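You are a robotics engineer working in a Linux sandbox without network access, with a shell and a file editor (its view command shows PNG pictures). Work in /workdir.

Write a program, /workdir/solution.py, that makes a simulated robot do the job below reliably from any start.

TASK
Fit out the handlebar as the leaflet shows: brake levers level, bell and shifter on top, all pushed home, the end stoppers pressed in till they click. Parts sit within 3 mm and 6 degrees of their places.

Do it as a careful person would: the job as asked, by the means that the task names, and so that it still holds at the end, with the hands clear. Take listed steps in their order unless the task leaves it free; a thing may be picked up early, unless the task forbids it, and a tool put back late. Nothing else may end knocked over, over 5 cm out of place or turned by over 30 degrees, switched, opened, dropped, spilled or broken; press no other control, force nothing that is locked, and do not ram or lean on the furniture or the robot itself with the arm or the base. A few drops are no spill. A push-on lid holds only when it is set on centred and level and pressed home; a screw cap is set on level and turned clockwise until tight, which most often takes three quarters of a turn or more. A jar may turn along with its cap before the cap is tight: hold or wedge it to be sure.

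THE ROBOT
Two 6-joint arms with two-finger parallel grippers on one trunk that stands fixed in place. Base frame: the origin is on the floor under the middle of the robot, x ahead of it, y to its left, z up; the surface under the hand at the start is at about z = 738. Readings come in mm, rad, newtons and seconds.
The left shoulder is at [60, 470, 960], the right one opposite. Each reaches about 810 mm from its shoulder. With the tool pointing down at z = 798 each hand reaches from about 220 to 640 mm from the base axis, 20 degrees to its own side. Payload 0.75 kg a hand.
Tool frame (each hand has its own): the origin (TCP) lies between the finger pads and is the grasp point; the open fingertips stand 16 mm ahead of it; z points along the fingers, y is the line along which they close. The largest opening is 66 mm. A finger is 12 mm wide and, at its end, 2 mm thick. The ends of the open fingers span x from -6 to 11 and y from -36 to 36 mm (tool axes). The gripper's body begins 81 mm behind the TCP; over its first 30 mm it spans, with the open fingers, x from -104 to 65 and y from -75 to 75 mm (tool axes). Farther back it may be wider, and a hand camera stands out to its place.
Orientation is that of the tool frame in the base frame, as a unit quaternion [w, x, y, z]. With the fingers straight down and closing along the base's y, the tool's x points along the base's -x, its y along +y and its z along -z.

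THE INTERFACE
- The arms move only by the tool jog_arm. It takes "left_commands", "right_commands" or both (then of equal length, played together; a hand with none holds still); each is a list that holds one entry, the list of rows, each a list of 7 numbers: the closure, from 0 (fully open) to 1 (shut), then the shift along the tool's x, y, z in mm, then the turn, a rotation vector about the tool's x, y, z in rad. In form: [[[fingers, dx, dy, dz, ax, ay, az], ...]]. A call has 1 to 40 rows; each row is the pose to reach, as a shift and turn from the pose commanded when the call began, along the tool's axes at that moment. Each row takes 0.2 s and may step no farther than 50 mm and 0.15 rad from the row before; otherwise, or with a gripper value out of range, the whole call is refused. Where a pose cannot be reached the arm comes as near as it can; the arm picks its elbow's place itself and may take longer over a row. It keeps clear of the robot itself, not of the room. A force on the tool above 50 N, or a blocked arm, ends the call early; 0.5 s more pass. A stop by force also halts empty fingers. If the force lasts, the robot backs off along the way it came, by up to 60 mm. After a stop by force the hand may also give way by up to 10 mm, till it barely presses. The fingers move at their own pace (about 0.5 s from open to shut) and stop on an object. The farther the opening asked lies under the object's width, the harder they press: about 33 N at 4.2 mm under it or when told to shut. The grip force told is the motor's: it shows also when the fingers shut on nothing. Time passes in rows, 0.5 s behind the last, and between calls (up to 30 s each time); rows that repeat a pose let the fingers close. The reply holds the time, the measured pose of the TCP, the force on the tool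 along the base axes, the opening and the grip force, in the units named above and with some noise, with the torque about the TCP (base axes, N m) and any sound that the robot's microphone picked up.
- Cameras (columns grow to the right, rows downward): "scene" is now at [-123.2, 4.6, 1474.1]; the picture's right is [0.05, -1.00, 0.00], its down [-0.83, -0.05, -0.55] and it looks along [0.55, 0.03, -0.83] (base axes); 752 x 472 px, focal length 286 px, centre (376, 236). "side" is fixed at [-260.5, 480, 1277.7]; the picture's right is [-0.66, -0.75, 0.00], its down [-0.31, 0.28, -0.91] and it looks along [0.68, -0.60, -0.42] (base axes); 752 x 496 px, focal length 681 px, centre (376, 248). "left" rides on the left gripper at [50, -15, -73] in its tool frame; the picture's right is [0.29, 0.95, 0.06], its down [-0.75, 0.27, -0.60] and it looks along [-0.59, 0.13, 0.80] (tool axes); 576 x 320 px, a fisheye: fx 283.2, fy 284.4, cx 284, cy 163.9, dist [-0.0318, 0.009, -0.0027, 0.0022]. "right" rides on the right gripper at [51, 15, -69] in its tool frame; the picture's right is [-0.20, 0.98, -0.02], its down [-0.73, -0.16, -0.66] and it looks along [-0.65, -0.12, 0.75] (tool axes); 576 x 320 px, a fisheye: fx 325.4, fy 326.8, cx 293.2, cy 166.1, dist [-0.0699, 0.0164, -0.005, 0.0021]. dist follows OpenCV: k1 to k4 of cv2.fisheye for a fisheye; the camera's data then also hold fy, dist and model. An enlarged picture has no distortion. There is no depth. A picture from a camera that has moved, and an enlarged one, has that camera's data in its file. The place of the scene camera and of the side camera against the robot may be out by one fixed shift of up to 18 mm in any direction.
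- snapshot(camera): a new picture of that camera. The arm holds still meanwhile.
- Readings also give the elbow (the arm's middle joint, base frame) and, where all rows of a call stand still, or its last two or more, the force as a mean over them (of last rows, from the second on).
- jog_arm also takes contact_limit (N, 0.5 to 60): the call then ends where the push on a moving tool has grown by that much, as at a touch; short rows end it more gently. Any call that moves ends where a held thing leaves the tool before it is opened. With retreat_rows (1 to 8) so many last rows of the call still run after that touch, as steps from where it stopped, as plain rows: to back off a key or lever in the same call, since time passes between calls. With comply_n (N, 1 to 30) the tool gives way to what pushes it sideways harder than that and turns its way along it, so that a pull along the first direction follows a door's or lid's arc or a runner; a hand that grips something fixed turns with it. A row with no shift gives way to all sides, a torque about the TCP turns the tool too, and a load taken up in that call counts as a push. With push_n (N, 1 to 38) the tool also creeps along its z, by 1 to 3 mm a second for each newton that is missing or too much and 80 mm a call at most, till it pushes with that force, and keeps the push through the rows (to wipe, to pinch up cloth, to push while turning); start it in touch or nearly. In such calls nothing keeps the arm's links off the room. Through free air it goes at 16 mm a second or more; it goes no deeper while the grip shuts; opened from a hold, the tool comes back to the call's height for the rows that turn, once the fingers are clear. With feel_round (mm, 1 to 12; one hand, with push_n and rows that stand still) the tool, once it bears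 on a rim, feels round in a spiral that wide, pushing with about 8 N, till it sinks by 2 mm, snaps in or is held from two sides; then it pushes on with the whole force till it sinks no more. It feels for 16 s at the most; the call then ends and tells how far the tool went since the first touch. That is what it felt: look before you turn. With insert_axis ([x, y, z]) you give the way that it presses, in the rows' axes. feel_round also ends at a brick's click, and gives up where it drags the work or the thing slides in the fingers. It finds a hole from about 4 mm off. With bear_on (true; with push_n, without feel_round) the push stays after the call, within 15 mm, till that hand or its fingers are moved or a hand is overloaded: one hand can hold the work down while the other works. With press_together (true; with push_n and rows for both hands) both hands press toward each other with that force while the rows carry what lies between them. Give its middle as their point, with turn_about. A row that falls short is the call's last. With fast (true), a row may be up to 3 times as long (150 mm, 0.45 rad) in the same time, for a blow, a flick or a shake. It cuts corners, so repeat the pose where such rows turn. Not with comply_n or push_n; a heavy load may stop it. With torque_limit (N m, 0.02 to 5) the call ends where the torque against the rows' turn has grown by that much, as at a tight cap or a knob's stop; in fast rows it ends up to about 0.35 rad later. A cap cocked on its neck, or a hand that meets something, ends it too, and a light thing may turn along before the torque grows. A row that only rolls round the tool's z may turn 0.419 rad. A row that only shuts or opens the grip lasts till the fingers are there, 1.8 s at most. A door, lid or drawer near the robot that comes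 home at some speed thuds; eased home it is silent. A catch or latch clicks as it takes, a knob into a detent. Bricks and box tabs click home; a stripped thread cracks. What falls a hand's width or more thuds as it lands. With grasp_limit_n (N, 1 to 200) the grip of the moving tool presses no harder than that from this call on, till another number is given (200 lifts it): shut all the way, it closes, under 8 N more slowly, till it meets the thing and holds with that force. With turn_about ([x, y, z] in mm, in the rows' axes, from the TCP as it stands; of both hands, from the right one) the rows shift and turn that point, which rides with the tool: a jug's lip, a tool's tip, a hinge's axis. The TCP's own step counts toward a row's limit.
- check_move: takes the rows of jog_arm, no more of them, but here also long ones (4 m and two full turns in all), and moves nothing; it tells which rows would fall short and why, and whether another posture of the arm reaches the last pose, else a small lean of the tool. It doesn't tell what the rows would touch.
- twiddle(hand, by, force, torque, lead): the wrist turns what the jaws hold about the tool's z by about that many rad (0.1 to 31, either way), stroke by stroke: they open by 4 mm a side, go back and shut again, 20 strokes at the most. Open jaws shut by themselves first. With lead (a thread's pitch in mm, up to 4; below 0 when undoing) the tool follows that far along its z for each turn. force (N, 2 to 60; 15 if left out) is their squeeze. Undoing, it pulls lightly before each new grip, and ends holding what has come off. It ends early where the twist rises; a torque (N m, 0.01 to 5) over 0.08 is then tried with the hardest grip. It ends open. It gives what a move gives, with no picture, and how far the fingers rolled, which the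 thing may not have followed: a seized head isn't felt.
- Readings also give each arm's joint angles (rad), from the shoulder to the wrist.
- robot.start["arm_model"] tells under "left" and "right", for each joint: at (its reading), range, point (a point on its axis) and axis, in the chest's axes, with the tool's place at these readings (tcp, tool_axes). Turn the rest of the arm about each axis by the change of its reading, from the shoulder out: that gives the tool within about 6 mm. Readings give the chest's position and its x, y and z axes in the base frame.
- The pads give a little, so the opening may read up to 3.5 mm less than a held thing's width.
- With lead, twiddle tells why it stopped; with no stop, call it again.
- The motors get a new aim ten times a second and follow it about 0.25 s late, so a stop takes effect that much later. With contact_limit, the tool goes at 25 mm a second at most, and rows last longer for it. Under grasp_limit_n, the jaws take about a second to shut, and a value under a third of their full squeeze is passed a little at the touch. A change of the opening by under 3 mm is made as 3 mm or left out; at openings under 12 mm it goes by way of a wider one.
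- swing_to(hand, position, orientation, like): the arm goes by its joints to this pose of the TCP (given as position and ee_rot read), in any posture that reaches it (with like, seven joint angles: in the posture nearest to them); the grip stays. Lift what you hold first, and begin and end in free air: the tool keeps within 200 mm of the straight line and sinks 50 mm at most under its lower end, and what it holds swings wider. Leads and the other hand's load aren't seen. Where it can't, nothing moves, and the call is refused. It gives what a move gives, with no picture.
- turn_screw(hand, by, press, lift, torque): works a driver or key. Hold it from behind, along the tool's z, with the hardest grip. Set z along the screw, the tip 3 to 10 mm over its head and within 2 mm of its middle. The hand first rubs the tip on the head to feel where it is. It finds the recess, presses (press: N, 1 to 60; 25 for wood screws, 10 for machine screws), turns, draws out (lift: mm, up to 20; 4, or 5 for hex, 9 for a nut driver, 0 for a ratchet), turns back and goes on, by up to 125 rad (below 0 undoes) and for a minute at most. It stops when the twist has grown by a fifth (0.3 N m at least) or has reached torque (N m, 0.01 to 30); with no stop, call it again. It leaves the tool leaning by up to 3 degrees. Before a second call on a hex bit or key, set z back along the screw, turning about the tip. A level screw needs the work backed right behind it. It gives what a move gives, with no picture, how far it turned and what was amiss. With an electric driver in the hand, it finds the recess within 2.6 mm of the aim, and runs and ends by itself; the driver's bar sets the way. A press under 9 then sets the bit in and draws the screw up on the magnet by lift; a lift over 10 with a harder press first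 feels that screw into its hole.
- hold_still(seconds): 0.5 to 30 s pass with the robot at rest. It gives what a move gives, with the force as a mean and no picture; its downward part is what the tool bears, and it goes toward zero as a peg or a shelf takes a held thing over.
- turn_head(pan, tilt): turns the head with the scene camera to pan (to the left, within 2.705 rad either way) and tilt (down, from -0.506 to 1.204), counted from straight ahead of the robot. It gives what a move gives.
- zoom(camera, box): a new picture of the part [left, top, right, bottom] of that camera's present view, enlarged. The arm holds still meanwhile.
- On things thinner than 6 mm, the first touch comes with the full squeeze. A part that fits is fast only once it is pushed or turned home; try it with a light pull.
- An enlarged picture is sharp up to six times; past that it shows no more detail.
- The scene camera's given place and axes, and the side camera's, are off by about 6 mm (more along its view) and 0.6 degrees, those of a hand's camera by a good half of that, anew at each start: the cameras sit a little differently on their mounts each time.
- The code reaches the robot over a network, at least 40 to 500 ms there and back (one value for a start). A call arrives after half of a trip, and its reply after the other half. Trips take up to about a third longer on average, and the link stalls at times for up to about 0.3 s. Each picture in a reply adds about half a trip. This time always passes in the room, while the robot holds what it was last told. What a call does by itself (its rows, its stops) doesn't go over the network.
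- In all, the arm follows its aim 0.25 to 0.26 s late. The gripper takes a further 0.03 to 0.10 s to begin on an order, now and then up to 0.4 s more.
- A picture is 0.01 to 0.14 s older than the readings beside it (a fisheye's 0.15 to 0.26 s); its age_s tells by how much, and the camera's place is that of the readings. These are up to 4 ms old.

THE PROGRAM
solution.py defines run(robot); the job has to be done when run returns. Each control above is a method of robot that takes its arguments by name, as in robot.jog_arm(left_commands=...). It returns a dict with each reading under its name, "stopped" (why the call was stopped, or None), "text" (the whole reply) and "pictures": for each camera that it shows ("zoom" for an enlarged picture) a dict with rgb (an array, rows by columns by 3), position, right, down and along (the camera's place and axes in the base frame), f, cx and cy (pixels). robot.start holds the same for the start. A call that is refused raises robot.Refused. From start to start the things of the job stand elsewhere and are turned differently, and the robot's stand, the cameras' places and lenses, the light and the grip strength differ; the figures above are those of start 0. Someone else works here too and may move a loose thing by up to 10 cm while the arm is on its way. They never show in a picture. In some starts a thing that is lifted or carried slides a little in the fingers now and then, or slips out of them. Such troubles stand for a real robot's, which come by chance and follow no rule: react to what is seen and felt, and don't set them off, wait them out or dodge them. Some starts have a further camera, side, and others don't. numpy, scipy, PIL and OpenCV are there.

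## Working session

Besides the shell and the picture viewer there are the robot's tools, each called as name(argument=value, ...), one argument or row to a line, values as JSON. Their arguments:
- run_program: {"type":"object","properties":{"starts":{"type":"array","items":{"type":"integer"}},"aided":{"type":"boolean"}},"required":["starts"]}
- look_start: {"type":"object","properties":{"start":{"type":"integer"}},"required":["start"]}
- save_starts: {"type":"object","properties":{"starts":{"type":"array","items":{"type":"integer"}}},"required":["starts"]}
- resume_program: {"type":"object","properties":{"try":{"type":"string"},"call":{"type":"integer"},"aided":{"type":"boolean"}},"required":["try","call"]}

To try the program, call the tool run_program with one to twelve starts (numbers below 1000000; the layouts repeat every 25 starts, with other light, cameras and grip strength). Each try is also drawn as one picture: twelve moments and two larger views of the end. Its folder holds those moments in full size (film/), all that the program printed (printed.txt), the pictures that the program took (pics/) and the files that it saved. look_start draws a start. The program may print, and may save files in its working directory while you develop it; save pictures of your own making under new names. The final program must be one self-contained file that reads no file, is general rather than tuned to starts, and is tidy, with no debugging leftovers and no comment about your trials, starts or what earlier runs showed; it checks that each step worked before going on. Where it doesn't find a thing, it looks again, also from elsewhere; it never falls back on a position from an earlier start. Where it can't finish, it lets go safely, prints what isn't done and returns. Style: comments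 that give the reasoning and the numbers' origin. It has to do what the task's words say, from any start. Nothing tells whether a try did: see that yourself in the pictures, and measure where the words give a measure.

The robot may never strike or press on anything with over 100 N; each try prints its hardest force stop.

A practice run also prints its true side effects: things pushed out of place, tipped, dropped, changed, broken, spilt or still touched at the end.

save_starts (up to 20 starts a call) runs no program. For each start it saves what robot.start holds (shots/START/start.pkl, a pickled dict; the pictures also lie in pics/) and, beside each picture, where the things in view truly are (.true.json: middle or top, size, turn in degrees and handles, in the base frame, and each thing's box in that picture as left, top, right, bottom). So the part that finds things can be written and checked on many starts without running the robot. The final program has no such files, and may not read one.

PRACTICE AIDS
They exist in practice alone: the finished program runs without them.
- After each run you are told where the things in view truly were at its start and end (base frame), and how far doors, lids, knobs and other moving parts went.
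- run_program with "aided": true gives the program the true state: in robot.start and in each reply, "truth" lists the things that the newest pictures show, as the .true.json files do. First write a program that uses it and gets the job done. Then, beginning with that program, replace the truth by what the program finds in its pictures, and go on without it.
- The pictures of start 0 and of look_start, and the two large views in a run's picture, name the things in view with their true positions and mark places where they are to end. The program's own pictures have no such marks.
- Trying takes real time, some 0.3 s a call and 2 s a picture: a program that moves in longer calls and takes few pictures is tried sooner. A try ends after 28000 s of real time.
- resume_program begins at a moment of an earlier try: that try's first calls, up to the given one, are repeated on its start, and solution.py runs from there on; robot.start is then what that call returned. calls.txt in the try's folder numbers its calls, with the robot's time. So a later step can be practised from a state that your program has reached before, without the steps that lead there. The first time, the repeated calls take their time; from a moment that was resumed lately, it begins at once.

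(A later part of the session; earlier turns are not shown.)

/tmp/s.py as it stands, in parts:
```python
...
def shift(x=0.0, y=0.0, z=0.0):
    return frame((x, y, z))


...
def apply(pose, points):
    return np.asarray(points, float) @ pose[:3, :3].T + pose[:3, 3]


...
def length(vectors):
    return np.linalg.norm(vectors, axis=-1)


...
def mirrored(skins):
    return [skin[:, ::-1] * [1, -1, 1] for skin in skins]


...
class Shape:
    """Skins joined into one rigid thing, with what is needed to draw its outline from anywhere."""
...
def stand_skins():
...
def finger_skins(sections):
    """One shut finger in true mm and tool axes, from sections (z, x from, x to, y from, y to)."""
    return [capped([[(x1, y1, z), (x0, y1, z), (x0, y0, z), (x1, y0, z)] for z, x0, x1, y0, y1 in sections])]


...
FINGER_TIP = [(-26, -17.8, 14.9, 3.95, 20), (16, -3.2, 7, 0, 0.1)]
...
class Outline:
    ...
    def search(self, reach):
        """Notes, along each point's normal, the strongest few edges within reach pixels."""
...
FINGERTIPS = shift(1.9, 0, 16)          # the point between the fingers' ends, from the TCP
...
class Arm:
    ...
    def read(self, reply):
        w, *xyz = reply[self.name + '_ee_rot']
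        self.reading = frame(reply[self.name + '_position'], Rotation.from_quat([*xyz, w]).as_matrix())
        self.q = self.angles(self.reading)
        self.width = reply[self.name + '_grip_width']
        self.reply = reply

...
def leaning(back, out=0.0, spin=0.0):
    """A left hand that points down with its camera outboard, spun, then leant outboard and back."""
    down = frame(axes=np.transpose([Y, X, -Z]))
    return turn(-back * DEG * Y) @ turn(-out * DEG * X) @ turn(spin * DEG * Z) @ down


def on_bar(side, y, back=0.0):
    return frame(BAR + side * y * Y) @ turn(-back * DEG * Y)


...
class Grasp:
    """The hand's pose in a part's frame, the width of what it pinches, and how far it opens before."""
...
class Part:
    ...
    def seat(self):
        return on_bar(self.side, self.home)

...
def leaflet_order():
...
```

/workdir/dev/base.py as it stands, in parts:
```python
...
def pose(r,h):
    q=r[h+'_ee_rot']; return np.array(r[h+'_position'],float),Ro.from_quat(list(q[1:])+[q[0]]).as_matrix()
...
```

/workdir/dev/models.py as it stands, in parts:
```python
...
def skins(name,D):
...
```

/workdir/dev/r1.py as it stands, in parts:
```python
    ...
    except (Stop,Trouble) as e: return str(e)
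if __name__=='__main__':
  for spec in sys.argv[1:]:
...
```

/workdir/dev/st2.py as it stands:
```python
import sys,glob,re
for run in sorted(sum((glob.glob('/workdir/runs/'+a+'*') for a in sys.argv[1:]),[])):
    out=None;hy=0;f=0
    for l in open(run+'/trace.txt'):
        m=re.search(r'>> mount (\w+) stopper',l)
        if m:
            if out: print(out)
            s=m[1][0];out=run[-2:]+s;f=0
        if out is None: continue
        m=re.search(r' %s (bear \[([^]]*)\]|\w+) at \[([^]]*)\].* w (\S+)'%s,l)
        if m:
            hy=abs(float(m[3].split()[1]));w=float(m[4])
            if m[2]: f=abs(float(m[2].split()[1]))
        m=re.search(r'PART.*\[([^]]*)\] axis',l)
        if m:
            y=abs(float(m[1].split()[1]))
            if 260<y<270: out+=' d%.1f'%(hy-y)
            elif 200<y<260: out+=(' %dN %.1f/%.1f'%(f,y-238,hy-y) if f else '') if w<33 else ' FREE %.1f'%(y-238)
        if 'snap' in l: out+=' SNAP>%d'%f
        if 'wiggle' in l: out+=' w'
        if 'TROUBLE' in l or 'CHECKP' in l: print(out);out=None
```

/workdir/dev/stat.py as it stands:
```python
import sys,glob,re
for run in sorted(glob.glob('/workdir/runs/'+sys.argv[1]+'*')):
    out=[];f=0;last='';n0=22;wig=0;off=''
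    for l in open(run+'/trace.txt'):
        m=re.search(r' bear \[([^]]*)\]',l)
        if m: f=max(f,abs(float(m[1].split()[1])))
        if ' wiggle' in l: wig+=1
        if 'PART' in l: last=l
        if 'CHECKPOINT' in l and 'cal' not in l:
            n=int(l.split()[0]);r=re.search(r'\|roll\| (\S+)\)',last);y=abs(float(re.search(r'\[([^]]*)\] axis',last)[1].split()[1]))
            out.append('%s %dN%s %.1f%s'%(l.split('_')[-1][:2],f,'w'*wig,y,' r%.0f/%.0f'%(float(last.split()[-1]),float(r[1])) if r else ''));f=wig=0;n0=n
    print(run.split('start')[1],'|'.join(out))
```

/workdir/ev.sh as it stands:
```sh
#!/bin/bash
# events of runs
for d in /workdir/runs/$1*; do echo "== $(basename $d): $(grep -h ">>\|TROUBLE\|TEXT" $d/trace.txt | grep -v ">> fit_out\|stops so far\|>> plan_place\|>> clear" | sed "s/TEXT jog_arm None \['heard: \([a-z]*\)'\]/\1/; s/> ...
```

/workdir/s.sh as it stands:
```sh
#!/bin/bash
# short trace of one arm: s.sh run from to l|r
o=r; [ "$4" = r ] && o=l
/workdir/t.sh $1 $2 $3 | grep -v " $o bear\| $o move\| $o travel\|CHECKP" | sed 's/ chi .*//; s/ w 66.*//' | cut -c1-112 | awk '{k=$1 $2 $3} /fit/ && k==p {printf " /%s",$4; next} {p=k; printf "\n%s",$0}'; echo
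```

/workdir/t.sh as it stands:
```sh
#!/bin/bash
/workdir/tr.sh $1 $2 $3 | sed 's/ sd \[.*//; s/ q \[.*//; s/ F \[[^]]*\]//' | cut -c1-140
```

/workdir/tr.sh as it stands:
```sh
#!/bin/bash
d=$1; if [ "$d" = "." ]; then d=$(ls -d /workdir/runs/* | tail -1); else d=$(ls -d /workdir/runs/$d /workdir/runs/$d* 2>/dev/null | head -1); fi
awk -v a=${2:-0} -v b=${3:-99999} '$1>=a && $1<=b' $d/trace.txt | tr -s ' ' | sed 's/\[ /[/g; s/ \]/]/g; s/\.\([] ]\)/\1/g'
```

```bash
cd /workdir && cat dev/harness.py; cat dev/ed.py; ls; ls runs | tail -30
```

```text
import pickle, os, sys, time, json, copy
np.set_printoptions(suppress=True,linewidth=200,precision=1)
LOG=[];FITS=[];N=[0]
class Rec:
    def __init__(s,robot):
        s.r=robot; s.start=robot.start; s.Refused=robot.Refused; s.truth=robot.start.get('truth')
    def __getattr__(s,n):
        f=getattr(s.r,n)
        def g(**k):
            N[0]+=1;r=f(**k)
            for p in r.get('pictures',{}).values(): p['n']=N[0]
            LOG.append((N[0],n,k,{a:b for a,b in r.items() if a!='pictures'}))
            if r.get('truth') and n in('zoom','snapshot'): s.truth=r['truth']
            extra=[l for l in r['text'].split('\n') if not l.startswith(('stops so far','left_','right_','clock','chest','head','left joints','right joints')) and 'times; it has' not in l]
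            if extra or r['stopped']: say('TEXT',n,r['stopped'],extra)
            return r
        return g
def say(*a):
    with open('trace.txt','a') as f: print(N[0],*a,file=f)
KEPT={}
def keep(shape): KEPT[id(shape)]=shape;return shape.__dict__
_bf=best_fit
def best_fit(view,shape,prior,scatter,screens=()):
    t=time.process_time();f=_bf(view,shape,prior,scatter,screens)
    o=Outline(view,shape,f.pose,screens,4)
    FITS.append((view.picture.get('n'),o.pixels.astype(np.float32),f.score,len(shape.points),f.pose,prior,scatter,keep(shape),[(keep(a),b) for a,b in screens]))
    d=unstep(inv(prior)@f.pose)
    say('  fit',SHAPES.get(len(shape.points),'stand' if len(shape.points)>1500 else '?'),'%.2f n%d'%(f.score,f.count),d[:3],d[3:]/DEG,'chi %.1f'%np.sqrt(d@inv(scatter)@d),'sd',np.sqrt(np.diag(f.scatter))*np.r_[1,1,1,57,57,57],'%.1fs'%(time.process_time()-t))
    return f
SHAPES={len(p.shape.points):p.kind for p in leaflet_order()}
def push(self):
    """The force (N) with which the fingertips press, as the joints' springs tell it."""
    droop, play = (self.lag_terms(self.q, 1) * self.lags).T
    levers = self.chain(self.q)[1][:3].T / STIFFNESS[:, None]
    weighted = levers.T / (play ** 2 + 0.003 ** 2)
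    force = np.linalg.solve(weighted @ levers + np.eye(3) / 20 ** 2, weighted @ (self.aim - self.q - droop))
    return force @ self.kit[:3, :3]

Arm.push=push
_pl=Arm.play
def _play(self,path,*a,**k):
    r=_pl(self,path,*a,**k);g=self.hand(path[-1]);h=self.hand()
    say(self.name[0],sys._getframe(1).f_code.co_name,'at',h[:3,3],'err',(h-g)[:3,3],rotvec(h@inv(g))/DEG,'P',np.round(self.push()),'w',self.width,'q',np.round(self.q/DEG).astype(int))
    return r
Arm.play=_play
_be=Arm.bear
def _bear(self,g,force):
    r=_be(self,g,force);h=self.hand()
    say(self.name[0],'bear',force,'at',h[:3,3],'err',(h-g)[:3,3],rotvec(h@inv(g))/DEG,'P',np.round(self.push()),'F',np.round(self.reply[self.name+'_wrist_force']),'w',self.width)
    return r
Arm.bear=_bear
JOB=[None];_ji=Job.__init__
def _init(self,rb): _ji(self,rb);JOB[0]=self
Job.__init__=_init
PK=('pose','threaded','mounted','lost','sought','back')
def checkpoint(job,name):
    st=dict(n=N[0],sounds=(job.link.snapped,job.link.thudded),arms={s:{k:v for k,v in a.__dict__.items() if k!='link'} for s,a in job.arms.items()},
       parts=[dict({k:getattr(p,k) for k in PK},holder=p.holder and p.holder.side,costs=[g.cost for g in p.grasps]) for p in job.parts])
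    pickle.dump(st,open(f'cp_{name}.pkl','wb'));say('CHECKPOINT',name)
def restore(rb,path):
    st=pickle.load(open(path,'rb'));N[0]=st['n'];now=rb.start
    rb.start=pickle.load(open('/workdir/shots/0/start.pkl','rb'));job=Job(rb);rb.start=now
    for s,a in job.arms.items(): a.__dict__.update(st['arms'][s])
    job.link.snapped,job.link.thudded=st.get('sounds',(False,False))
    for p,d in zip(job.parts,st['parts']):
        p.holder=job.arms.get(d['holder'])
        for k in PK:
            if k in d: setattr(p,k,d[k])
        p.threaded|=p.mounted
        for g,c in zip(p.grasps,d.get('costs',[3,3,3,3] if p.kind=='lever' and p.lost else [])): g.cost=c
    job.rebuild()
    return job
def resumed(rb):
    cp=open('/workdir/dev/cp.txt').read().split();clock=rb.start['clock']
    return restore(rb,min(cp,key=lambda c:abs(max(a['reply']['clock'] for a in pickle.load(open(c,'rb'))['arms'].values())-clock)))
def traced(name):
    f=getattr(Job,name)
    def g(self,*a,**k):
        t=time.process_time();say('>>',name,*[x.name for x in a if hasattr(x,'name')])
        try: r=f(self,*a,**k)
        except Trouble as e: say('TROUBLE',name,e);raise
        if time.process_time()-t>3 and name.startswith('plan'): say('<<',name,'%.0fs'%(time.process_time()-t))
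        if name=='calibrate': checkpoint(self,'cal%d'%N[0])
        if name=='fit_out': checkpoint(self,a[0].name.replace(' ','_'))
        if name in('clear','find'): checkpoint(self,name+str(N[0]))
        return r
    setattr(Job,name,g)
for n_ in 'calibrate fit_out clear find inspect lay_right set_down mount press_stopper plan_place wiggle'.split(): traced(n_)
def where(part,t=''):
    p=part.place(JOB[0].arms[part.side])
    say('PART',part.name,t,p[:3,3]-BAR,'axis',p[[0,2],1]/DEG,'roll %.1f'%(np.arctan2(-p[2,0],p[0,0])/DEG))
_me=Job.measure
def _measure(self,arm,view,part,*a,**k):
    r=_me(self,arm,view,part,*a,**k);where(part,truly(part,arm));return r
Job.measure=_measure
def truly(part,arm):
    tr=JOB[0].link.robot.truth
    if not tr: return ''
    c=apply(arm.kit@step(arm.errors[KIT]),arm.errors[SIZE]*apply(inv(arm.board())@part.place(arm),part.shape.middle))
    t=[t for t in tr if t['name'].endswith(part.kind)]
    if not t: return ''
    t=min(t,key=lambda t:length(np.array(t['centre'])-c));h=np.diff(t['foot_top_z'])[0]
    return '(true %s%s)'%(np.array(t['centre']).astype(int),'' if part.round else ' |roll| %.1f'%((h-t['size'][1]-abs(t['tilt']-90)*DEG*t['size'][2])/t['size'][0]/DEG))
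real_run=run
def run(robot):
    rb=Rec(robot)
    try: main(rb)
    except Exception as e:
        import traceback;open('crash.txt','w').write(traceback.format_exc());say('TROUBLE CRASH',repr(e));raise RuntimeError(repr(e)) from None
    finally: pickle.dump((LOG,FITS),open('log.pkl','wb'))
def sub(path,a,b,cnt=1):
    s=open(path).read();assert a in s,(path,a);open(path,'w').write(s.replace(a,b,cnt))
def between(path,a,b,new):
    s=open(path).read();i=s.index(a);j=s.index(b,i) if b else len(s);open(path,'w').write(s[:i]+new+s[j:])
A,B,C,D,E,F,G=['/workdir/src/'+n+'.py' for n in 'a_geom b_mesh c_kit d_fit e_arm f_part g_job'.split()]
__pycache__
cs.py
dev
dev_old
ev.sh
jl.py
mk.sh
mont.py
ov.py
pics
pr.sh
runs
s.sh
shots
solution.py
src
start0
t.sh
tr.sh
v
031_start43
031_start45
031_start46
031_start47
031_start48
031_start49
032_start26
033_start46
034_start32
035_start48
036_start1
036_start18
036_start5
036_start9
037_start1
037_start18
037_start5
037_start9
038_start30
038_start31
038_start33
038_start34
038_start35
038_start36
038_start37
038_start38
038_start39
038_start40
038_start41
038_start42
```

```bash
cd /workdir && ./ev.sh 038 40; python dev/st2.py 038; python dev/stat.py 038
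```

```text
== 038_start30: 0 calibrate;22 l.lever;43 wiggle l.lever;56 snap;66 r.lever;102 snap;112 l.bell;146 snap;156 r.shifter;178 wiggle r.shifter;196 snap;208 l.collar;240 r.collar;258 wiggle r.collar;276 l.grip;304 r.grip;333 l.stopper;370 snap;381 r.stopper;426 press_stopper r.r.stopper;438 snap;
== 038_start31: 0 calibrate;22 l.lever;58 snap;70 r.lever;103 snap;113 l.bell;146 snap;156 r.shifter;194 snap;206 l.collar;239 r.collar;270 l.grip;300 r.grip;333 l.stopper;362 snap;373 r.stopper;409 snap;
== 038_start33: 0 calibrate;22 l.lever;58 snap;70 r.lever;106 snap;118 l.bell;156 snap;162 TROUBLE mount it is not home;167 l.bell;185 r.shifter;219 snap;229 l.collar;248 wiggle l.collar;265 TROUBLE mount it is not home;269 l.collar;272 r.collar;303 l.grip;333 r.grip;362 l.stopper;398 snap;409 r.stopper;440 snap;
== 038_start34: 0 calibrate;22 l.lever;70 TROUBLE mount this grasp does not pus;72 set_down l.lever;83 find l.lever;83 inspect l.lever;87 l.lever;125 snap;137 r.lever;192 TROUBLE mount it is not where it sho;193 (r.hand): the held thing l.the tool;;200 find r.lever;200 inspect r.lever;204 inspect r.lever;208 lay_r.r.lever;218 set_down r.lever;225 find r.lever;225 inspect r.lever;229 r.lever;276 TROUBLE mount this grasp does not pu;278 set_down r.lever;289 calibrate;311 find r.lever;311 inspect r.lever;315 r.lever;355 snap;367 l.bell;407 snap;419 r.shifter;453 snap;465 l.collar;495 r.collar;527 l.grip;557 r.grip;589 l.stopper;636 press_stopper l.l.stopper;648 snap;660 r.stopper;681 wiggle r.stopper;697 snap;
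== 038_start35: 0 calibrate;22 l.lever;70 TROUBLE mount this grasp does not pus;72 set_down l.lever;83 find l.lever;83 inspect l.lever;87 l.lever;128 snap;140 r.lever;188 snap;200 l.bell;237 snap;249 r.shifter;291 snap;303 l.collar;335 r.collar;366 l.grip;394 r.grip;401 (r.hand): the held thing l.the tool;;401 TROUBLE mount stopped in row 8 (r.ha;405 find r.grip;405 inspect r.grip;409 r.grip;442 l.stopper;470 snap;481 r.stopper;512 snap;
== 038_start36: 0 calibrate;22 l.lever;64 snap;76 r.lever;112 snap;124 l.bell;162 snap;174 r.shifter;215 snap;227 l.collar;260 r.collar;292 l.grip;307 wiggle l.grip;324 r.grip;354 l.stopper;383 wiggle l.stopper;396 press_stopper l.l.stopper;426 TROUBLE press_stopper it does not cl;426 TROUBLE mount it does not click;433 l.stopper;471 press_stopper l.l.stopper;501 TROUBLE press_stopper it does not cl;501 TROUBLE mount it does not click;508 l.stopper;547 press_stopper l.l.stopper;577 TROUBLE press_stopper it does not cl;577 TROUBLE mount it does not click;584 calibrate;612 l.stopper;614 TROUBLE mount the handlebar is not t;618 l.stopper;620 TROUBLE mount the handlebar is not t;624 l.stopper;626 TROUBLE mount the handlebar is not t;630 l.stopper;632 TROUBLE mount the handlebar is not t;636 calibrate;658 l.stopper;699 press_stopper l.l.stopper;729 TROUBLE press_stopper it does not cl;729 TROUBLE mount it does not click;736 l.stopper;773 press_stopper l.l.stopper;803 TROUBLE press_stopper it does not cl;803 TROUBLE mount it does not click;810 l.stopper;851 press_stopper l.l.stopper;881 TROUBLE press_stopper it does not cl;881 TROUBLE mount it does not click;
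== 038_start37: 0 calibrate;22 l.lever;57 snap;69 r.lever;106 snap;118 l.bell;159 snap;171 r.shifter;206 snap;218 l.collar;250 r.collar;265 wiggle r.collar;283 l.grip;312 r.grip;345 l.stopper;378 snap;389 r.stopper;428 snap;
== 038_start38: 0 calibrate;22 l.lever;33 TROUBLE mount something keeps the fin;40 l.lever;55 TROUBLE mount something keeps the fin;62 l.lever;102 snap;114 r.lever;149 snap;161 l.bell;193 wiggle l.bell;196 wiggle l.bell;199 wiggle l.bell;202 TROUBLE mount it sticks;204 set_down l.bell;215 find l.bell;215 inspect l.bell;219 l.bell;249 wiggle l.bell;252 wiggle l.bell;255 wiggle l.bell;258 TROUBLE mount it sticks;260 set_down l.bell;271 find l.bell;271 inspect l.bell;275 l.bell;307 wiggle l.bell;310 wiggle l.bell;313 wiggle l.bell;316 TROUBLE mount it sticks;318 set_down l.bell;329 calibrate;351 find l.bell;351 inspect l.bell;355 l.bell;392 snap;402 r.shifter;441 snap;453 l.collar;484 r.collar;516 l.grip;545 r.grip;574 l.stopper;598 wiggle l.stopper;616 snap;620 pop;625 press_stopper l.l.stopper;634 snap;646 r.stopper;666 wiggle r.stopper;669 wiggle r.stopper;672 wiggle r.stopper;691 snap;
== 038_start39: 0 calibrate;22 l.lever;55 snap;65 r.lever;97 snap;107 l.bell;140 snap;150 r.shifter;183 snap;193 l.collar;226 r.collar;259 l.grip;289 r.grip;319 l.stopper;340 wiggle l.stopper;350 snap;361 r.stopper;389 wiggle r.stopper;399 snap;
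== 038_start40: 0 calibrate;22 l.lever;63 snap;75 r.lever;97 wiggle r.lever;115 snap;127 l.bell;163 snap;173 r.shifter;206 snap;218 l.collar;234 wiggle l.collar;252 r.collar;284 l.grip;312 r.grip;341 l.stopper;391 press_stopper l.l.stopper;403 snap;415 r.stopper;448 snap;
== 038_start41: 0 calibrate;22 l.lever;60 snap;72 r.lever;112 snap;124 l.bell;160 snap;172 r.shifter;204 snap;214 l.collar;230 wiggle l.collar;248 r.collar;264 wiggle r.collar;282 l.grip;311 r.grip;340 l.stopper;374 snap;387 r.stopper;407 wiggle r.stopper;414 snap;
== 038_start42: 0 calibrate;22 l.lever;50 wiggle l.lever;66 snap;78 r.lever;105 wiggle r.lever;117 TROUBLE mount this grasp does not pu;119 set_down r.lever;130 find r.lever;130 inspect r.lever;134 r.lever;159 wiggle r.lever;162 wiggle r.lever;165 wiggle r.lever;191 TROUBLE mount this grasp does not pu;193 set_down r.lever;204 find r.lever;204 inspect r.lever;208 r.lever;248 snap;260 l.bell;293 snap;303 r.shifter;341 snap;350 l.collar;383 r.collar;400 wiggle r.collar;418 l.grip;448 r.grip;480 l.stopper;534 press_stopper l.l.stopper;548 snap;562 r.stopper;611 press_stopper r.r.stopper;621 snap;
30l d4.4 8N 0.5/3.9 11N 0.7/3.7 14N 0.4/3.9 SNAP>14 FREE 0.2
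30r d4.0 8N 1.9/4.6 11N 1.5/4.4 14N 1.4/4.3 17N 1.5/4.0 20N 1.3/4.2 FREE 2.3 SNAP>14
31l d4.2 8N 4.6/4.4 11N 0.7/4.3 SNAP>11 FREE 0.0
31r d4.6 8N 1.1/4.5 11N 1.0/4.3 14N 1.0/4.1 17N 1.0/4.2 SNAP>17 FREE 0.1
33l d4.5 8N 0.0/4.8 11N -0.4/4.7 14N -0.3/4.2 SNAP>14 FREE 0.2
33r d5.7 8N 1.5/5.1 11N 1.6/5.2 SNAP>11 FREE 0.6
34l d4.3 8N 1.2/4.1 11N 0.9/4.2 14N 0.6/4.1 17N 0.8/3.8 20N 1.0/3.6 FREE 2.0 SNAP>14
34r d4.0 w w 8N 1.4/4.4 11N 1.3/3.9 14N 1.2/4.0 SNAP>14 FREE 0.3
35l d4.3 8N 1.9/4.3 SNAP>8 FREE -0.1
35r d4.9 8N 1.5/4.7 SNAP>8 FREE 0.4
36l d3.0 w w 8N 0.7/1.5 FREE 8.9
36l FREE -3.9 FREE -7.9 8N -8.0/4.3 11N -8.3/5.3 14N -8.1/5.1 17N -8.1/5.2 20N -8.1/5.1 FREE -7.7
36l FREE -8.5 FREE -9.0 8N -8.2/4.9 11N -8.0/5.5 14N -8.1/5.6 17N -8.0/5.6 20N -8.0/5.5 FREE -7.7
36l
36l
36l
36l
36l FREE -8.3 FREE -6.4 8N -7.7/6.0 11N -7.5/4.5 14N -7.7/4.4 17N -7.5/4.2 20N -7.7/4.9 FREE -7.4
36l FREE -8.0 FREE -8.8 8N -8.1/4.4 11N -8.2/5.1 14N -8.2/5.2 17N -8.3/5.4 20N -8.2/5.1 FREE -7.6
36l FREE -8.2 FREE -9.0 8N -8.1/3.3 11N -8.2/3.7 14N -8.2/3.6 17N -8.2/3.6 20N -8.2/3.4 FREE -7.7
37l d4.5 8N 5.2/3.6 11N 0.1/4.5 14N -0.3/4.1 SNAP>14 FREE -0.1
37r d5.0 8N 1.5/4.7 11N 1.7/4.2 14N 1.8/4.0 17N 1.6/4.1 20N 1.4/4.2 SNAP>20 FREE 0.4
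38l d3.3 w w 8N 0.9/4.3 11N 0.7/3.6 14N 0.7/3.6 17N 0.5/3.6 SNAP>17 FREE 1.5 SNAP>11
38r d4.5 w w w w w w d4.5 8N 2.5/4.3 11N 1.4/4.5 SNAP>11 FREE 0.4
39l d4.7 w w 8N 0.6/5.1 SNAP>8 FREE -0.1
39r d7.1 w w 8N 1.1/6.2 SNAP>8 FREE 0.1
40l d3.1 8N 1.1/3.9 11N 0.6/3.9 14N 0.7/3.4 17N 0.6/3.4 20N 0.2/3.7 FREE 1.4 SNAP>14
40r d5.9 8N 1.7/6.5 11N 1.4/6.6 14N 1.4/6.0 SNAP>14 FREE 0.8
41l d3.6 8N -0.5/3.8 11N -1.1/3.6 14N -1.2/3.8 17N -1.2/3.4 SNAP>17 FREE -0.1
41r d5.1 w w SNAP>5 FREE 0.5
42l d4.9 8N -0.9/3.9 11N -1.7/4.2 14N -2.5/3.8 17N -2.7/3.4 20N -2.5/3.1 FREE 1.4 SNAP>17
42r d3.4 8N 1.7/4.0 11N 1.4/3.7 14N 1.6/3.4 17N 1.7/3.7 20N 1.6/3.7 FREE 1.6 SNAP>11
30 le 8Nww 94.1|le 8N 94.2|be 8N 111.5|sh 11Nww 111.4|co 6N 126.2|co 5Nww 125.5|gr 5N 183.9|gr 5N 183.5|st 17N 238.2|st 20N 238.4
31 le 11N 94.0|le 8N 94.3|be 8N 111.1|sh 14N 111.3|co 6N 125.4|co 5N 125.5|gr 5N 184.0|gr 6N 182.0|st 14N 238.0|st 17N 238.1
33 le 11N 93.9|le 11N 94.4|16 8N 111.6|be 0N 111.6|sh 8N 111.4|26 5Nww 127.7|co 0N 126.8|co 5N 125.6|gr 5N 184.1|gr 6N 184.0|st 14N 238.2|st 14N 238.6
34 83 17N 277.7|87 0N 277.7|le 14N 94.1|20 20N 95.7|20 0N 95.7|22 0N 278.1|28 17N 277.9|31 0N 277.9|le 14N 94.0|be 14N 111.4|sh 11N 111.3|co 5N 125.4|co 5N 125.4|gr 5N 184.0|gr 6N 184.7|st 20N 238.1|st 17Nww 238.3
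35 83 17N 277.0|87 0N 277.0|le 14N 94.2|le 17N 94.1|be 11N 111.3|sh 14N 111.9|co 6N 125.1|co 5N 124.8|gr 5N 183.7|40 0N 224.1|40 0N 224.1|gr 5N 183.6|st 11N 237.9|st 11N 238.4
36 le 11N 94.2|le 11N 94.8|be 11N 111.0|sh 14N 111.6|co 5N 124.8|co 5N 125.2|gr 6Nww 183.5|gr 6N 183.7|43 29Nww 246.9|50 29N 230.3|58 29N 230.3|61 0N 230.3|62 0N 230.3|63 0N 230.3|63 0N 230.3|73 29N 230.6|81 29N 230.4|88 29N 230.3|st 0N 230.3
37 le 11N 94.2|le 14N 95.1|be 14N 111.5|sh 11N 111.4|co 5N 126.5|co 5Nww 125.0|gr 6N 184.0|gr 6N 183.9|st 17N 237.9|st 20N 238.4
38 40 0N 163.4|62 0N 163.5|le 8N 94.8|le 11N 94.9|21 0Nwwwwww 274.1|21 0N 274.1|27 0Nwwwwww 275.0|27 0N 275.0|32 0Nwwwwww 275.8|35 0N 275.8|be 8N 112.0|sh 11N 111.3|co 5N 125.5|co 6N 125.5|gr 5N 183.7|gr 5N 183.6|st 17Nww 238.2|st 14Nwwwwww 238.4
39 le 8N 94.0|le 8N 94.7|be 8N 111.3|sh 8N 111.4|co 6N 125.0|co 5N 125.3|gr 5N 182.5|gr 5N 184.1|st 11Nww 237.9|st 11Nww 238.1
40 le 14N 94.3|le 11Nww 94.6|be 8N 111.2|sh 8N 111.3|co 5Nww 124.8|co 6N 125.7|gr 5N 183.9|gr 6N 182.8|st 20N 238.2|st 17N 238.8
41 le 11N 94.1|le 14N 94.4|be 11N 111.4|sh 8N 111.6|co 5Nww 125.1|co 5Nww 125.6|gr 5N 184.1|gr 6N 184.2|st 17N 237.9|st 8Nww 238.5
42 le 11Nww 94.2|13 8Nww 275.5|13 0N 275.5|20 14Nwwwwww 277.2|20 0N 277.2|le 11N 94.2|be 8N 111.1|sh 5N 111.3|co 5N 125.2|co 5Nww 126.6|gr 5N 183.3|gr 5N 185.5|st 20N 238.2|st 20N 238.4
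```

```bash
cd /workdir && ./t.sh 038_start36 584 616 | cut -c1-130 | grep -v travel; ./s.sh 038_start36 372 400 l
```

```text
584 CHECKPOINT clear584
584 >> calibrate
590 fit stand 0.84 n85 [-39.8 -27.9 -20.8] [0.9 2.9 0.7] chi 2.2
592 fit stand 0.25 n85 [18.8 29.5 2.9] [3.3 -0.4 -0.1] chi 3.8
594 fit stand 0.65 n66 [1.7 6.9 0.7] [-0.2 -0.1 0.4] chi 1.5
594 fit ? 0.47 n36 [0.4 2.5 -0.1] [0.2 0.1 -0.1] chi 1.1
596 fit stand 0.16 n14 [0.5 -0.4 -0.2] [0.1 0.2 -0.1] chi 0.7
596 fit ? 0.48 n35 [-0 -0 0] [0.1 0.1 -0] chi 0.5
598 fit stand 0.62 n87 [4.6 4.3 -2.3] [0.8 0.1 0] chi 3.5
600 fit stand 0.22 n72 [9.2 2.3 -0.4] [0.7 -0.4 -0.1] chi 2.7
602 fit stand 0.94 n60 [0.9 -1.4 1.5] [-0.2 0 0] chi 1.5
602 fit ? 0.51 n40 [0 -0 -0] [0 0.1 -0.1] chi 0.4
605 fit stand 0.56 n214 [-24.7 1.7 21.3] [-1.3 -1.2 0.7] chi 2.2
607 fit stand 0.62 n202 [12.6 -10.6 -4] [-1 1.1 0] chi 3.0
607 fit ? 0.82 n91 [1.2 -3.7 4.7] [-0.3 -0.1 0.4] chi 2.4
609 fit stand 0.55 n207 [-4.7 4 9.3] [1.7 0.2 0.8] chi 5.1
611 fit stand 0.63 n154 [-1.3 -2.1 -2.5] [-0.4 0.1 0.3] chi 2.7
611 fit ? 0.86 n94 [-0.1 -0.1 0.1] [-0 -0 -0] chi 0.5
612 CHECKPOINT cal612
612 >> mount left stopper
614 fit stand 0.21 n97 [-6.5 -0.1 3.3] [-0.6 -0.4 0.9] chi 3.5
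614 fit stand 0.17 n68 [-7.8 -3.9 2.1] [-0.6 -0.4 0.4] chi 2.0
614 TROUBLE mount the handlebar is not to be seen
614 >> clear left stopper
615 l move at [95.9 279.4 202.6] err [-0.4 3.1 -6.5] [0.3 0.6 0.4] P [-2 1 6] w 45.6

372 fit stopper 0.75 n66 [0.2 1.1 1] [0.3 0 0.5] /0.75
372 PART left stopper [-213.3 46.8 -50.8] axis [-0.7 0] roll -0.2
373 l travel at [92.1 288.6 121.6] err [-3 -0.9 2.3] [0.1 0.3 0.2] P [-0 -0 0] w 27.4
374 fit stand 0.52 n134 [0.3 2.7 0.4] [-0 -0.1 -0.2] /0.53
374 fit stopper 0.72 n64 [-0.1 0.4 0.3] [-0.8 -0 -0.3] /0.72
374 PART left stopper [-4.2 283.6 2] axis [-0.1 -0.7] roll 0.5
375 l move at [94.6 267.7 118.5] err [-0.6 -1.4 -0.6] [-0 0.3 -0] P [3 -1 -3] w 27.4
376 fit stand 0.53 n128 [-0.4 0.9 -0.4] [0.1 -0.1 -0.1] /0.53
376 fit stopper 0.73 n65 [-0.1 0.3 0.2] [-0.1 0 -0.5] /0.73
376 PART left stopper [-0.4 264.7 -0.6] axis [0.5 -0.2] roll 0.4
377 l move at [95.7 264.1 118.2] err [0.4 2.2 -0.7] [0.2 -0.4 -0.1] P [-1 -1 -1] w 27.4
378 l move at [96.6 262.6 117.1] err [1.3 0.7 -1.8] [0.2 -0 -0.1] P [-1 -1 2] w 27.4
379 l move at [95 262.3 120] err [-0.3 0.4 1.1] [0.1 0.1 0.2] P [1 -1 0] w 27.4
380 l move at [95.1 262.2 120.1] err [-0.2 0.4 1.2] [0.1 0.1 0.2] P [2 -1 -0] w 27.4
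381 l move at [95.3 262.2 120.1] err [0 0.3 1.2] [0.1 0.1 0] P [2 -1 -3] w 27.4
382 l move at [96.5 256.1 121.1] err [1.2 6.2 2.2] [0.5 -0.2 0.2] P [3 -4 -1] w 27.4
383 fit stand 0.55 n115 [0.2 0.8 -0.3] [0.1 -0.1 -0] /0.55
383 fit stopper 0.69 n58 [0 -0.2 -0.1] [0.3 -0 -0] /0.69
383 PART left stopper [1.2 252.7 1.8] axis [-0.3 0.7] roll -0.1
383 >> wiggle left stopper
384 l wiggle at [95 249.5 117.6] err [-0.3 0.2 -1.4] [0.1 0.1 0] P [1 -0 -1] w 27.4
385 l move at [94.6 249.8 118.5] err [-0.6 -0.3 -0.6] [0.3 0 -0.6] P [-0 1 8] w 27.4
386 fit stand 0.53 n114 [-0.5 0.2 -0.1] [0 -0.1 0.2] /0.53
386 fit stopper 0.71 n58 [0 -0 -0] [0.1 -0 0.3] /0.71
386 PART left stopper [0.8 246.5 -0.6] axis [0.5 0.4] roll 0.1
387 l bear [-0 -2 -0] at [96.6 248.8 118.4] err [0.4 -0.5 0] [-0.1 -0.1 0] P [0 -3 -1] w 27.4
388 l bear [-0 -5 -0] at [95.9 246.9 118.6] err [-0.2 -1.9 0.2] [0 -0 -0] P [0 -5 0] w 27.4
390 l bear [-0 -8 -0] at [95.1 240.2 118.5] err [-1 -6.8 0.1] [-0.3 -0.1 -0.5] P [-0 -6 0] w 27.4
391 fit stand 0.55 n121 [-0.6 -0.2 0.3] [-0 -0 0] /0.54
391 fit stopper 0.57 n45 [0.1 1.1 0] [-0.1 0 -0.5] /0.57
391 PART left stopper [0.2 238.7 0] axis [0.5 -0.1] roll -0.0
392 l bear [-0 -0 -0] at [96 240.2 118.3] err [0 -0.1 0] [0.1 -0.1 0] P [-1 0 2] w 27.4
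395 l move at [97.1 259.2 159.4] err [0.9 -0 0.1] [0 0.2 -0.1] P [1 1 1] w 41.3
396 fit stand 0.52 n189 [0.2 -0.8 0] [0 0.1 0.1] /0.52
396 fit stopper 0.38 n23 [-0.1 -0.6 -0.1] [0.3 0 0.2] /0.43
396 PART left stopper [-0.3 246.9 -0.4] axis [-0.8 -0.6] roll -0.1
396 >> press_stopper left left stopper
397 l travel at [97.2 274 117] err [1.9 -1.6 -1] [-0.1 -0.1 -0.3] P [1 -2 -6] w 0.0
398 l move at [95.5 265.8 115.2] err [0.2 2.2 -2.7] [-0 -0 0.1] P [-2 -0 -0] w 0.0
399 l bear [-0 -3 -0] at [95.6 263.8 115] err [0 -2 -0.2] [-0 0 0.1] P [-0 -3 1] w 0.0
400 l bear [-0 -5 -0] at [95.6 263.7 115.1] err [0.1 -0.1 -0.1] [-0 0 0.2] P [0 -6 -0] w 0.0
```

```bash
cd /workdir && ./t.sh 038_start38 611 626 | grep -v fit | cut -c1-135; ./s.sh 038_start38 22 34 l; ./s.sh 038_start33 150 168 l
```

```text
611 l bear [-0 -14 -0] at [95.4 242.3 118.5] err [0.1 0 -0.5] [0.1 -0.1 -0.1] P [-0 -14 2] w 27.4
612 PART left stopper [-0.2 238.7 -0.1] axis [-0.3 0.1] roll 0.0
613 r bear [0 13 0] at [99.1 -197.4 113.4] err [1.1 0 -0.2] [-0.4 -0.1 0.2] P [2 16 -6] w 27.7
614 l bear [-0 -17 -0] at [95.3 242.1 118.4] err [0.1 0 -0.7] [0.2 -0.2 -0.2] P [-0 -17 2] w 27.4
615 PART left stopper [-0.1 238.5 -0.2] axis [-0.2 -0.1] roll -0.0
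616 TEXT jog_arm None ['heard: snap']
616 r bear [0 16 0] at [99.3 -197.4 113.3] err [1.3 0 -0.3] [-0.4 -0.1 0.2] P [2 19 -6] w 27.7
617 l bear [-0 -12 -0] at [95.4 241.2 118.4] err [0.1 -0.6 -0] [0.1 0.1 0.2] P [0 -12 2] w 27.7
618 r bear [0 8 0] at [99.4 -197.3 113.4] err [0.1 0.1 0.1] [0 0 0] P [-1 8 2] w 27.7
619 l bear [-0 -2 -0] at [95.4 241.3 118.5] err [0 0 0.1] [0.1 -0.1 0.1] P [-0 -2 1] w 27.7
620 TEXT jog_arm None ['heard: pop']
620 r bear [-0 -0 -0] at [99.3 -197.2 113.3] err [-0.1 0.1 -0.1] [-0 0 -0] P [-0 -0 0] w 27.7
621 l bear [-0 -0 -0] at [95.5 242.2 118.5] err [0 0.9 0.1] [0.2 0.1 -0.3] P [2 -1 -1] w 27.7
622 r bear [-0 -0 -0] at [99.3 -197.3 113.3] err [0 -0.1 0] [0 -0 -0] P [-0 -0 0] w 27.7
624 l move at [96.7 259.1 161.3] err [1.1 -1.7 1.7] [0.1 -0.2 -0.1] P [-0 2 4] w 41.4
625 PART left stopper [0.1 239.5 -0.2] axis [0.2 -0.8] roll 0.1
625 >> press_stopper left left stopper
626 l travel at [95.4 267.1 117.1] err [0.1 -1.1 -0.7] [0 0.1 -0.2] P [1 -2 -5] w 0.0

22 >> mount left lever
23 l travel at [-56.4 151.5 61.8] err [-0.5 -0.4 -1.4] [-0.4 0.1 0] P [0 0 0] w 38.2
24 fit lever 0.71 n137 [1.3 -3.3 -2.1] [-0.3 0.4 -0.3] /0.72
24 PART left lever [-131.8 163.2 -98.8] axis [3.7 17.4] roll 22.6
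26 fit stand 0.75 n294 [0.3 0.7 -0.3] [-0.2 0.1 -0.1]
30 l move at [-43.6 160.4 38.3] err [-0.7 0.5 -0.6] [0.1 0.3 -0] P [4 -1 -1] w 38.2
31 fit lever 0.71 n156 [0.7 0.1 -0.4] [0 -0.2 0.2] /0.71
31 PART left lever [-131.3 163.4 -99.4] axis [3.5 17.5] roll 22.3
32 l move at [-33.9 164.1 27] err [0.1 -2.7 3.2] [-0.4 -0.2 -0.3] P [4 0 -5] w 38.2
33 l move at [-34 164.2 27] err [0 -2.6 3.2] [-0.4 -0.2 -0.3] P [2 2 -2] w 38.2
33 TROUBLE mount something keeps the fingers from it
33 >> clear left lever
34 l move at [-56.6 148.5 59.2] err [-1.3 0.8 -3.9] [0.3 0.5 0.2] P [-2 -1 5] w 38.2

150 fit stand 0.73 n211 [0.6 -0.3 0] [0.1 0.1 0.2]
150 fit bell 0.62 n94 [-0.3 0 -0.3] [-0.2 0.1 -0.3] /0.64
150 PART left bell [-0.3 146.8 -0.3] axis [0.3 -0.2] roll -1.4
151 l move at [98.2 117.6 146.4] err [-0.6 1.4 -0.4] [0.1 0 0.1] P [-3 0 2] w 41.1
152 fit stand 0.81 n199 [-0.2 0.4 -0.1] [0.1 0 -0.1]
152 fit bell 0.67 n101 [-0.4 0 -0.4] [0.1 0.1 0.1] /0.70
152 PART left bell [-0.4 117.5 -0.4] axis [-0.1 0.1] roll -1.5
153 l bear [-0 -2 -0] at [97.6 114.8 146] err [-0.6 -2.7 -0.3] [-0.1 -0 -0.1] P [-0 -1 -0] w 41.1
154 l bear [-0 -5 -0] at [97.8 112.4 146] err [-0.3 -2.4 -0.3] [-0 -0.1 -0.3] P [-2 -4 0] w 41.1
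156 TEXT jog_arm None ['heard: snap']
156 l bear [-0 -8 -0] at [98 111.2 146.4] err [-0.2 -1.2 0] [0 0.1 -0.2] P [1 -8 2] w 41.1
157 l bear [-0 -0 -0] at [97.9 111.6 146.3] err [-0 0.4 -0] [0.1 0 0.1] P [1 -1 -2] w 41.1
159 fit stand 0.80 n189 [0.3 -0 -0] [0 0 0.1]
159 fit bell 0.61 n86 [-0.1 0.4 -0.3] [0.2 -1.3 -0.4] /0.62
159 PART left bell [-0.1 111.6 -0.3] axis [0.4 0.2] roll -3.9
161 l move at [80.5 112.3 186.6] err [0.7 0.3 -1.1] [-0.1 0 -0.3] P [-4 2 6] w 55.2
162 fit stand 0.74 n229 [-0.4 -0 0] [0 -0 -0]
162 fit bell 0.70 n70 [0.2 0.4 -0.1] [0.4 -0.6 -0.2] /0.69
162 PART left bell [0.2 111.6 -0.1] axis [0.1 0.5] roll -4.5
162 TROUBLE mount it is not home
162 >> clear left bell
167 >> mount left bell
168 l travel at [71.4 111.7 186.9] err [-0.4 0.5 3.5] [-0.2 0.3 0.2] P [3 -2 5] w 62.3
```

```bash
cd /workdir && cat > dev/st3.py <<'EOF'
import re,sys,glob,numpy as np
np.set_printoptions(suppress=True,precision=1)
def vec(s): return np.array([float(x) for x in s.split()])
for d in sorted(sum([glob.glob('/workdir/runs/%s_*'%a) for a in sys.argv[2:]],[])):
    L=open(d+'/trace.txt').read().split('\n');i=0
    for i,l in enumerate(L):
        m=re.search(r'>> mount (\w)\w+ '+sys.argv[1],l)
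        if not m: continue
        s=m.group(1);mv=[];part=None;out='';w=None;pr=[]
        for l2 in L[i+1:]:
            if '>> mount' in l2 or '>> clear' in l2 or 'CHECKPOINT' in l2: break
            m2=re.search(r' %s (move|bear).* at \[(.*?)\] err \[(.*?)\].* w ([\d.]+)'%s,l2)
            if m2:
                at=vec(m2.group(2))
                if w is None and m2.group(1)=='move':
                    if mv and float(m2.group(4))<mv[-1][2]-3: w=float(m2.group(4))
                    else: mv.append((at,vec(m2.group(3)),float(m2.group(4))))
                nb=re.search(r'bear \[(.*?)\]',l2);N=abs(vec(nb.group(1))[1]) if nb else None
            m3=re.search(r'PART.* \[(.*?)\] axis.*roll (.*)',l2)
            if m3:
                p=vec(m3.group(1))
                if w is None: part=p
                elif N: pr.append('%d:%.1f/%.1f'%(N,abs(p[1]),abs(p[1])-abs(at[1])))
            if 'snap' in l2: out+=' SNAP'
            if 'TROUBLE' in l2: out+=' '+l2.split('mount')[-1][:25]
        if len(mv)<2: continue
        dirn=mv[-1][0]-mv[-1][1]-(mv[0][0]-mv[0][1]);dirn/=np.linalg.norm(dirn);e=mv[-1][1]
        print(d[-2:].strip('t')+s,'z%.1f'%(part[2]+125.8),'short %.1f side %.1f'%(-e@dirn,np.linalg.norm(e-dirn*(e@dirn))),'w',w,' '.join(pr),out)
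EOF
python dev/st3.py lever 031 038
```

```text
25l z28.3 short 0.3 side 1.2 w 29.2 8:95.5/-2.7  SNAP
25r z27.5 short 1.3 side 2.3 w 29.3 8:95.2/-2.2 11:95.1/-1.5  SNAP
26l z28.5 short 0.9 side 0.6 w 29.0 8:95.2/-2.1 11:94.8/-1.9  SNAP
26r z27.7 short 0.8 side 0.9 w 29.0 8:95.5/-0.7 11:95.5/-0.1 14:95.3/1.3 17:95.8/9.1   this grasp does not push
27l z27.2 short 0.1 side 1.7 w 28.2   SNAP
27r z28.0 short -0.6 side 1.1 w 27.9   SNAP
28l z26.7 short -0.8 side 1.6 w 29.2 8:95.0/-3.6  SNAP
28r z28.0 short -0.9 side 1.1 w 29.2   SNAP
29l z26.9 short 0.1 side 0.1 w 28.1   SNAP
29r z29.0 short -0.2 side 1.1 w 28.3 8:94.9/-1.7  SNAP
32l z27.5 short 0.3 side 0.1 w 28.5 8:95.0/-1.6  SNAP
32r z28.0 short -1.1 side 1.4 w 28.5 8:96.1/-0.6 11:96.1/-1.0  SNAP
43l z28.0 short -0.8 side 0.8 w 28.3 8:95.1/-1.9 11:95.3/-1.6  SNAP
43r z28.6 short -1.3 side 1.3 w 28.4 8:95.0/0.6 11:94.9/0.7  SNAP
45l z28.3 short 0.2 side 0.9 w 29.5 8:95.1/-1.3 11:95.1/-0.9  SNAP
45r z28.0 short -0.3 side 1.1 w 29.5 8:95.4/-0.9 11:96.3/-0.4  SNAP
46l z26.8 short 0.9 side 0.6 w 27.9 8:95.4/-1.6 11:95.3/-1.6  SNAP
46r z27.7 short 0.4 side 0.9 w 27.9 8:95.3/-1.2 11:95.2/0.1 14:95.9/5.5   this grasp does not push
47l z28.6 short 0.3 side 1.0 w 27.8 8:95.1/-2.3 11:94.9/-2.1  SNAP
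47r z27.7 short -0.5 side 0.5 w 28.1 8:96.3/-0.6  SNAP
48l z28.1 short 0.0 side 0.2 w 29.1 8:95.2/-1.9  SNAP
48r z27.6 short -0.1 side 1.7 w 29.0 8:95.8/-1.4  SNAP
49l z28.2 short 0.1 side 1.0 w 27.7 8:95.5/-1.8 11:95.3/-1.9  SNAP
49r z27.5 short -0.2 side 1.1 w 27.9 8:95.5/-1.5 11:95.4/-1.2  SNAP
30l z28.7 short -0.9 side 0.2 w 27.9   SNAP
30r z28.1 short 0.3 side 1.1 w 27.9   SNAP
31l z30.0 short 0.8 side 1.0 w 29.4 8:95.2/-0.8  SNAP
31r z27.1 short -0.0 side 0.5 w 29.4   SNAP
33l z27.6 short 0.3 side 0.5 w 28.4 8:95.3/-1.7  SNAP
33r z27.8 short -0.1 side 0.9 w 28.4 8:96.1/-1.4  SNAP
34l z28.2 short -0.3 side 1.2 w 29.4 8:95.0/-1.2 11:94.8/-0.9 14:95.0/0.8 17:94.7/4.8   this grasp does not push
34l z17.3 short 0.8 side 0.4 w 16.8 8:93.9/-1.4 11:93.7/0.1  SNAP
34r z27.6 short -0.9 side 2.4 w 29.6 8:96.2/-1.3 11:96.3/-2.2 14:96.3/-2.2 17:95.7/3.4   it is not where it shoul
34r z26.5 short 0.3 side 0.4 w 29.6 8:95.0/-1.5 11:95.0/-1.3 14:96.4/1.6 17:96.0/5.4   this grasp does not push
34r z16.2 short 0.1 side 1.9 w 16.8 8:96.3/0.1 11:94.2/-0.7  SNAP
35l z28.2 short -0.3 side 0.8 w 28.8 8:95.2/-1.5 11:95.0/-0.8 14:95.1/1.0 17:95.1/6.0   this grasp does not push
35l z16.9 short 0.9 side 1.1 w 16.6 8:95.4/0.0 11:95.3/0.1 14:95.2/0.4  SNAP
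35r z28.2 short -1.0 side 0.6 w 29.0 8:95.4/-0.7 11:95.2/-0.6 14:95.2/2.8  SNAP
36l z26.0 short 0.3 side 1.6 w 27.6 8:95.1/-0.7  SNAP
36r z27.6 short -0.5 side 0.6 w 27.6 8:95.4/-1.5  SNAP
37l z28.7 short -0.1 side 1.0 w 29.3 8:95.2/-2.2  SNAP
37r z27.4 short 0.3 side 0.1 w 29.3 8:95.5/0.0 11:95.6/0.0  SNAP
38l z26.4 short 3.5 side 2.2 w None    something keeps the fing
38l z26.3 short 4.0 side 1.0 w None    something keeps the fing
38l z26.4 short 3.6 side 1.1 w 28.1 8:94.8/-0.6  SNAP
38r z27.6 short 0.5 side 0.8 w 27.7 8:96.2/-0.1  SNAP
39l z27.6 short -0.1 side 0.4 w 28.1   SNAP
39r z26.4 short 0.9 side 0.6 w 28.1   SNAP
40l z28.1 short -0.3 side 0.4 w 29.5 8:95.4/-1.2 11:95.2/-1.2  SNAP
40r z27.8 short 0.1 side 0.3 w 29.5 8:95.9/-1.3  SNAP
41l z27.4 short 0.8 side 1.2 w 28.1 8:95.4/-1.8  SNAP
41r z27.5 short -0.2 side 1.2 w 28.1 8:95.7/-0.2 11:95.7/-0.5  SNAP
42l z27.8 short 0.6 side 1.5 w 27.6 8:95.5/-0.9  SNAP
42r z26.8 short 0.7 side 0.8 w 27.6 8:95.6/4.3   this grasp does not push
42r z16.6 short 1.0 side 0.6 w 15.6 8:100.6/-0.5 11:100.6/0.0 14:100.2/-0.1   this grasp does not push
42r z16.0 short 1.7 side 2.3 w 15.6 8:94.6/-0.1  SNAP
```

```bash
cd /workdir && cat > dev/cl.py <<'EOF'
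import glob
src=''.join(open(f).read() for f in sorted(glob.glob('/workdir/src/[a-h]*.py')));exec(src)
np.set_printoptions(suppress=True,precision=1)
def dense(shape,k=25):
    q=shape.points[shape.quads];area=np.cumsum(length(np.cross(q[:,2]-q[:,0],q[:,3]-q[:,1]))/2)
    a,b,c,d=q[np.searchsorted(area,np.arange(0,area[-1],5/k))].transpose(1,0,2);u,v=np.random.default_rng(0).random((2,len(a),1))
    return (1-v)*(a+u*(b-a))+v*(d+u*(c-d))
FT={1:dense(Shape(finger_skins(FINGER_TIP))),-1:dense(Shape(mirrored(finger_skins(FINGER_TIP))))}
def fing(hand,width,size=0.95):
    return {w:apply(hand,apply(inv(FINGERTIPS)@shift(y=w*width*size/2),p)/size) for w,p in FT.items()}
parts=leaflet_order()
def clear(part,g,size=0.93):
    prev=[p for p in parts[:parts.index(part)] if p.side==part.side]
    pts=np.concatenate([dense(Shape(stand_skins()[4:]),5)]+[apply(p.seat(),dense(p.shape,10)) for p in prev]);T=cKDTree(pts)
    out=[]
    for y in (0,4,8,12,16,20):
        out.append(min(T.query(p[::3])[0].min() for p in fing(on_bar(part.side,part.home+y)@g.pose,g.width-1.5,size).values()))
    return np.array(out)
if __name__=='__main__':
    for p in parts[:4]:
        if p.name=='right lever': continue
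        for g in p.grasps: print(p.name,g.pose[:3,3],g.pose[:3,2],clear(p,g))
    p=parts[0];own=cKDTree(np.concatenate([dense(Shape([s]),20) for s in p.skins[2:]]))
    for x,z in ((28,3),(26.5,4),(25.5,3),(26.5,2),(25,2)):
      for b in (20,25,32,40):
        g=Grasp(shift(x,0,z)@leaning(b,0,90),18.5,32)
        print(x,z,b,clear(p,g).min().round(1),'own',min(own.query(q)[0].min() for w in (18,24,32) for q in fing(g.pose,w,0.93).values()).round(1))
EOF
python dev/cl.py
```

```text
left lever [ 3.1  2.  -2.6] [ 0.8  0.  -0.6] [4.4 4.5 4.5 4.5 4.5 4.5]
left lever [ 3.   1.3 -2.5] [ 0.8 -0.2 -0.6] [4.4 4.4 4.4 4.4 4.4 4.4]
left lever [ 3.   2.6 -2.5] [ 0.8  0.1 -0.6] [3.8 4.4 4.4 4.4 4.4 4.4]
left lever [ 2.9  0.6 -2.4] [ 0.7 -0.3 -0.6] [4.3 4.3 4.3 4.3 4.3 4.3]
left lever [28.  0.  3.] [ 0.6  0.  -0.8] [1.  1.2 1.5 2.8 3.6 3.6]
left bell [ 3.5  0.  20.4] [ 0.5  0.  -0.9] [2.4 2.5 2.4 2.4 3.4 6.6]
left bell [ 4.5  0.  21.1] [ 0.6  0.  -0.8] [2.2 2.3 2.2 2.3 3.2 6.5]
left bell [ 4.3 -1.2 21.1] [ 0.6 -0.2 -0.8] [3.  3.  3.  3.  4.3 7.4]
left bell [ 5.  -1.3 21.8] [ 0.7 -0.2 -0.7] [2.9 2.9 2.9 2.9 3.9 7.2]
left bell [ 5.5 -1.5 22.5] [ 0.8 -0.2 -0.6] [2.9 2.9 2.9 2.9 3.7 7. ]
right shifter [ 3.5  0.  21.4] [ 0.5  0.  -0.9] [3.4 3.4 3.4 4.9 7.7 7.7]
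right shifter [ 4.5  0.  22.1] [ 0.6  0.  -0.8] [3.2 3.2 3.3 4.8 7.5 7.6]
right shifter [ 4.3  1.2 22.1] [ 0.6  0.2 -0.8] [3.7 3.7 3.7 5.5 8.  8. ]
right shifter [ 5.   1.3 22.8] [ 0.7  0.2 -0.7] [3.5 3.6 3.5 5.2 7.9 7.9]
right shifter [ 5.5  1.5 23.5] [ 0.8  0.2 -0.6] [3.7 3.7 3.7 5.2 8.  8.1]
28 3 20 6.7 own 0.0
28 3 25 5.5 own 0.1
28 3 32 3.6 own 0.0
28 3 40 1.0 own 0.1
26.5 4 20 6.0 own 0.1
26.5 4 25 5.0 own 0.1
26.5 4 32 3.2 own 0.3
26.5 4 40 0.8 own 1.0
25.5 3 20 4.6 own 0.1
25.5 3 25 3.6 own 0.3
25.5 3 32 1.8 own 0.6
25.5 3 40 0.1 own 1.3
26.5 2 20 4.9 own 0.0
26.5 2 25 3.7 own 0.0
26.5 2 32 1.8 own 0.0
26.5 2 40 0.1 own 0.1
25 2 20 3.7 own 0.4
25 2 25 2.6 own 0.5
25 2 32 0.7 own 0.9
25 2 40 0.1 own 1.5
```

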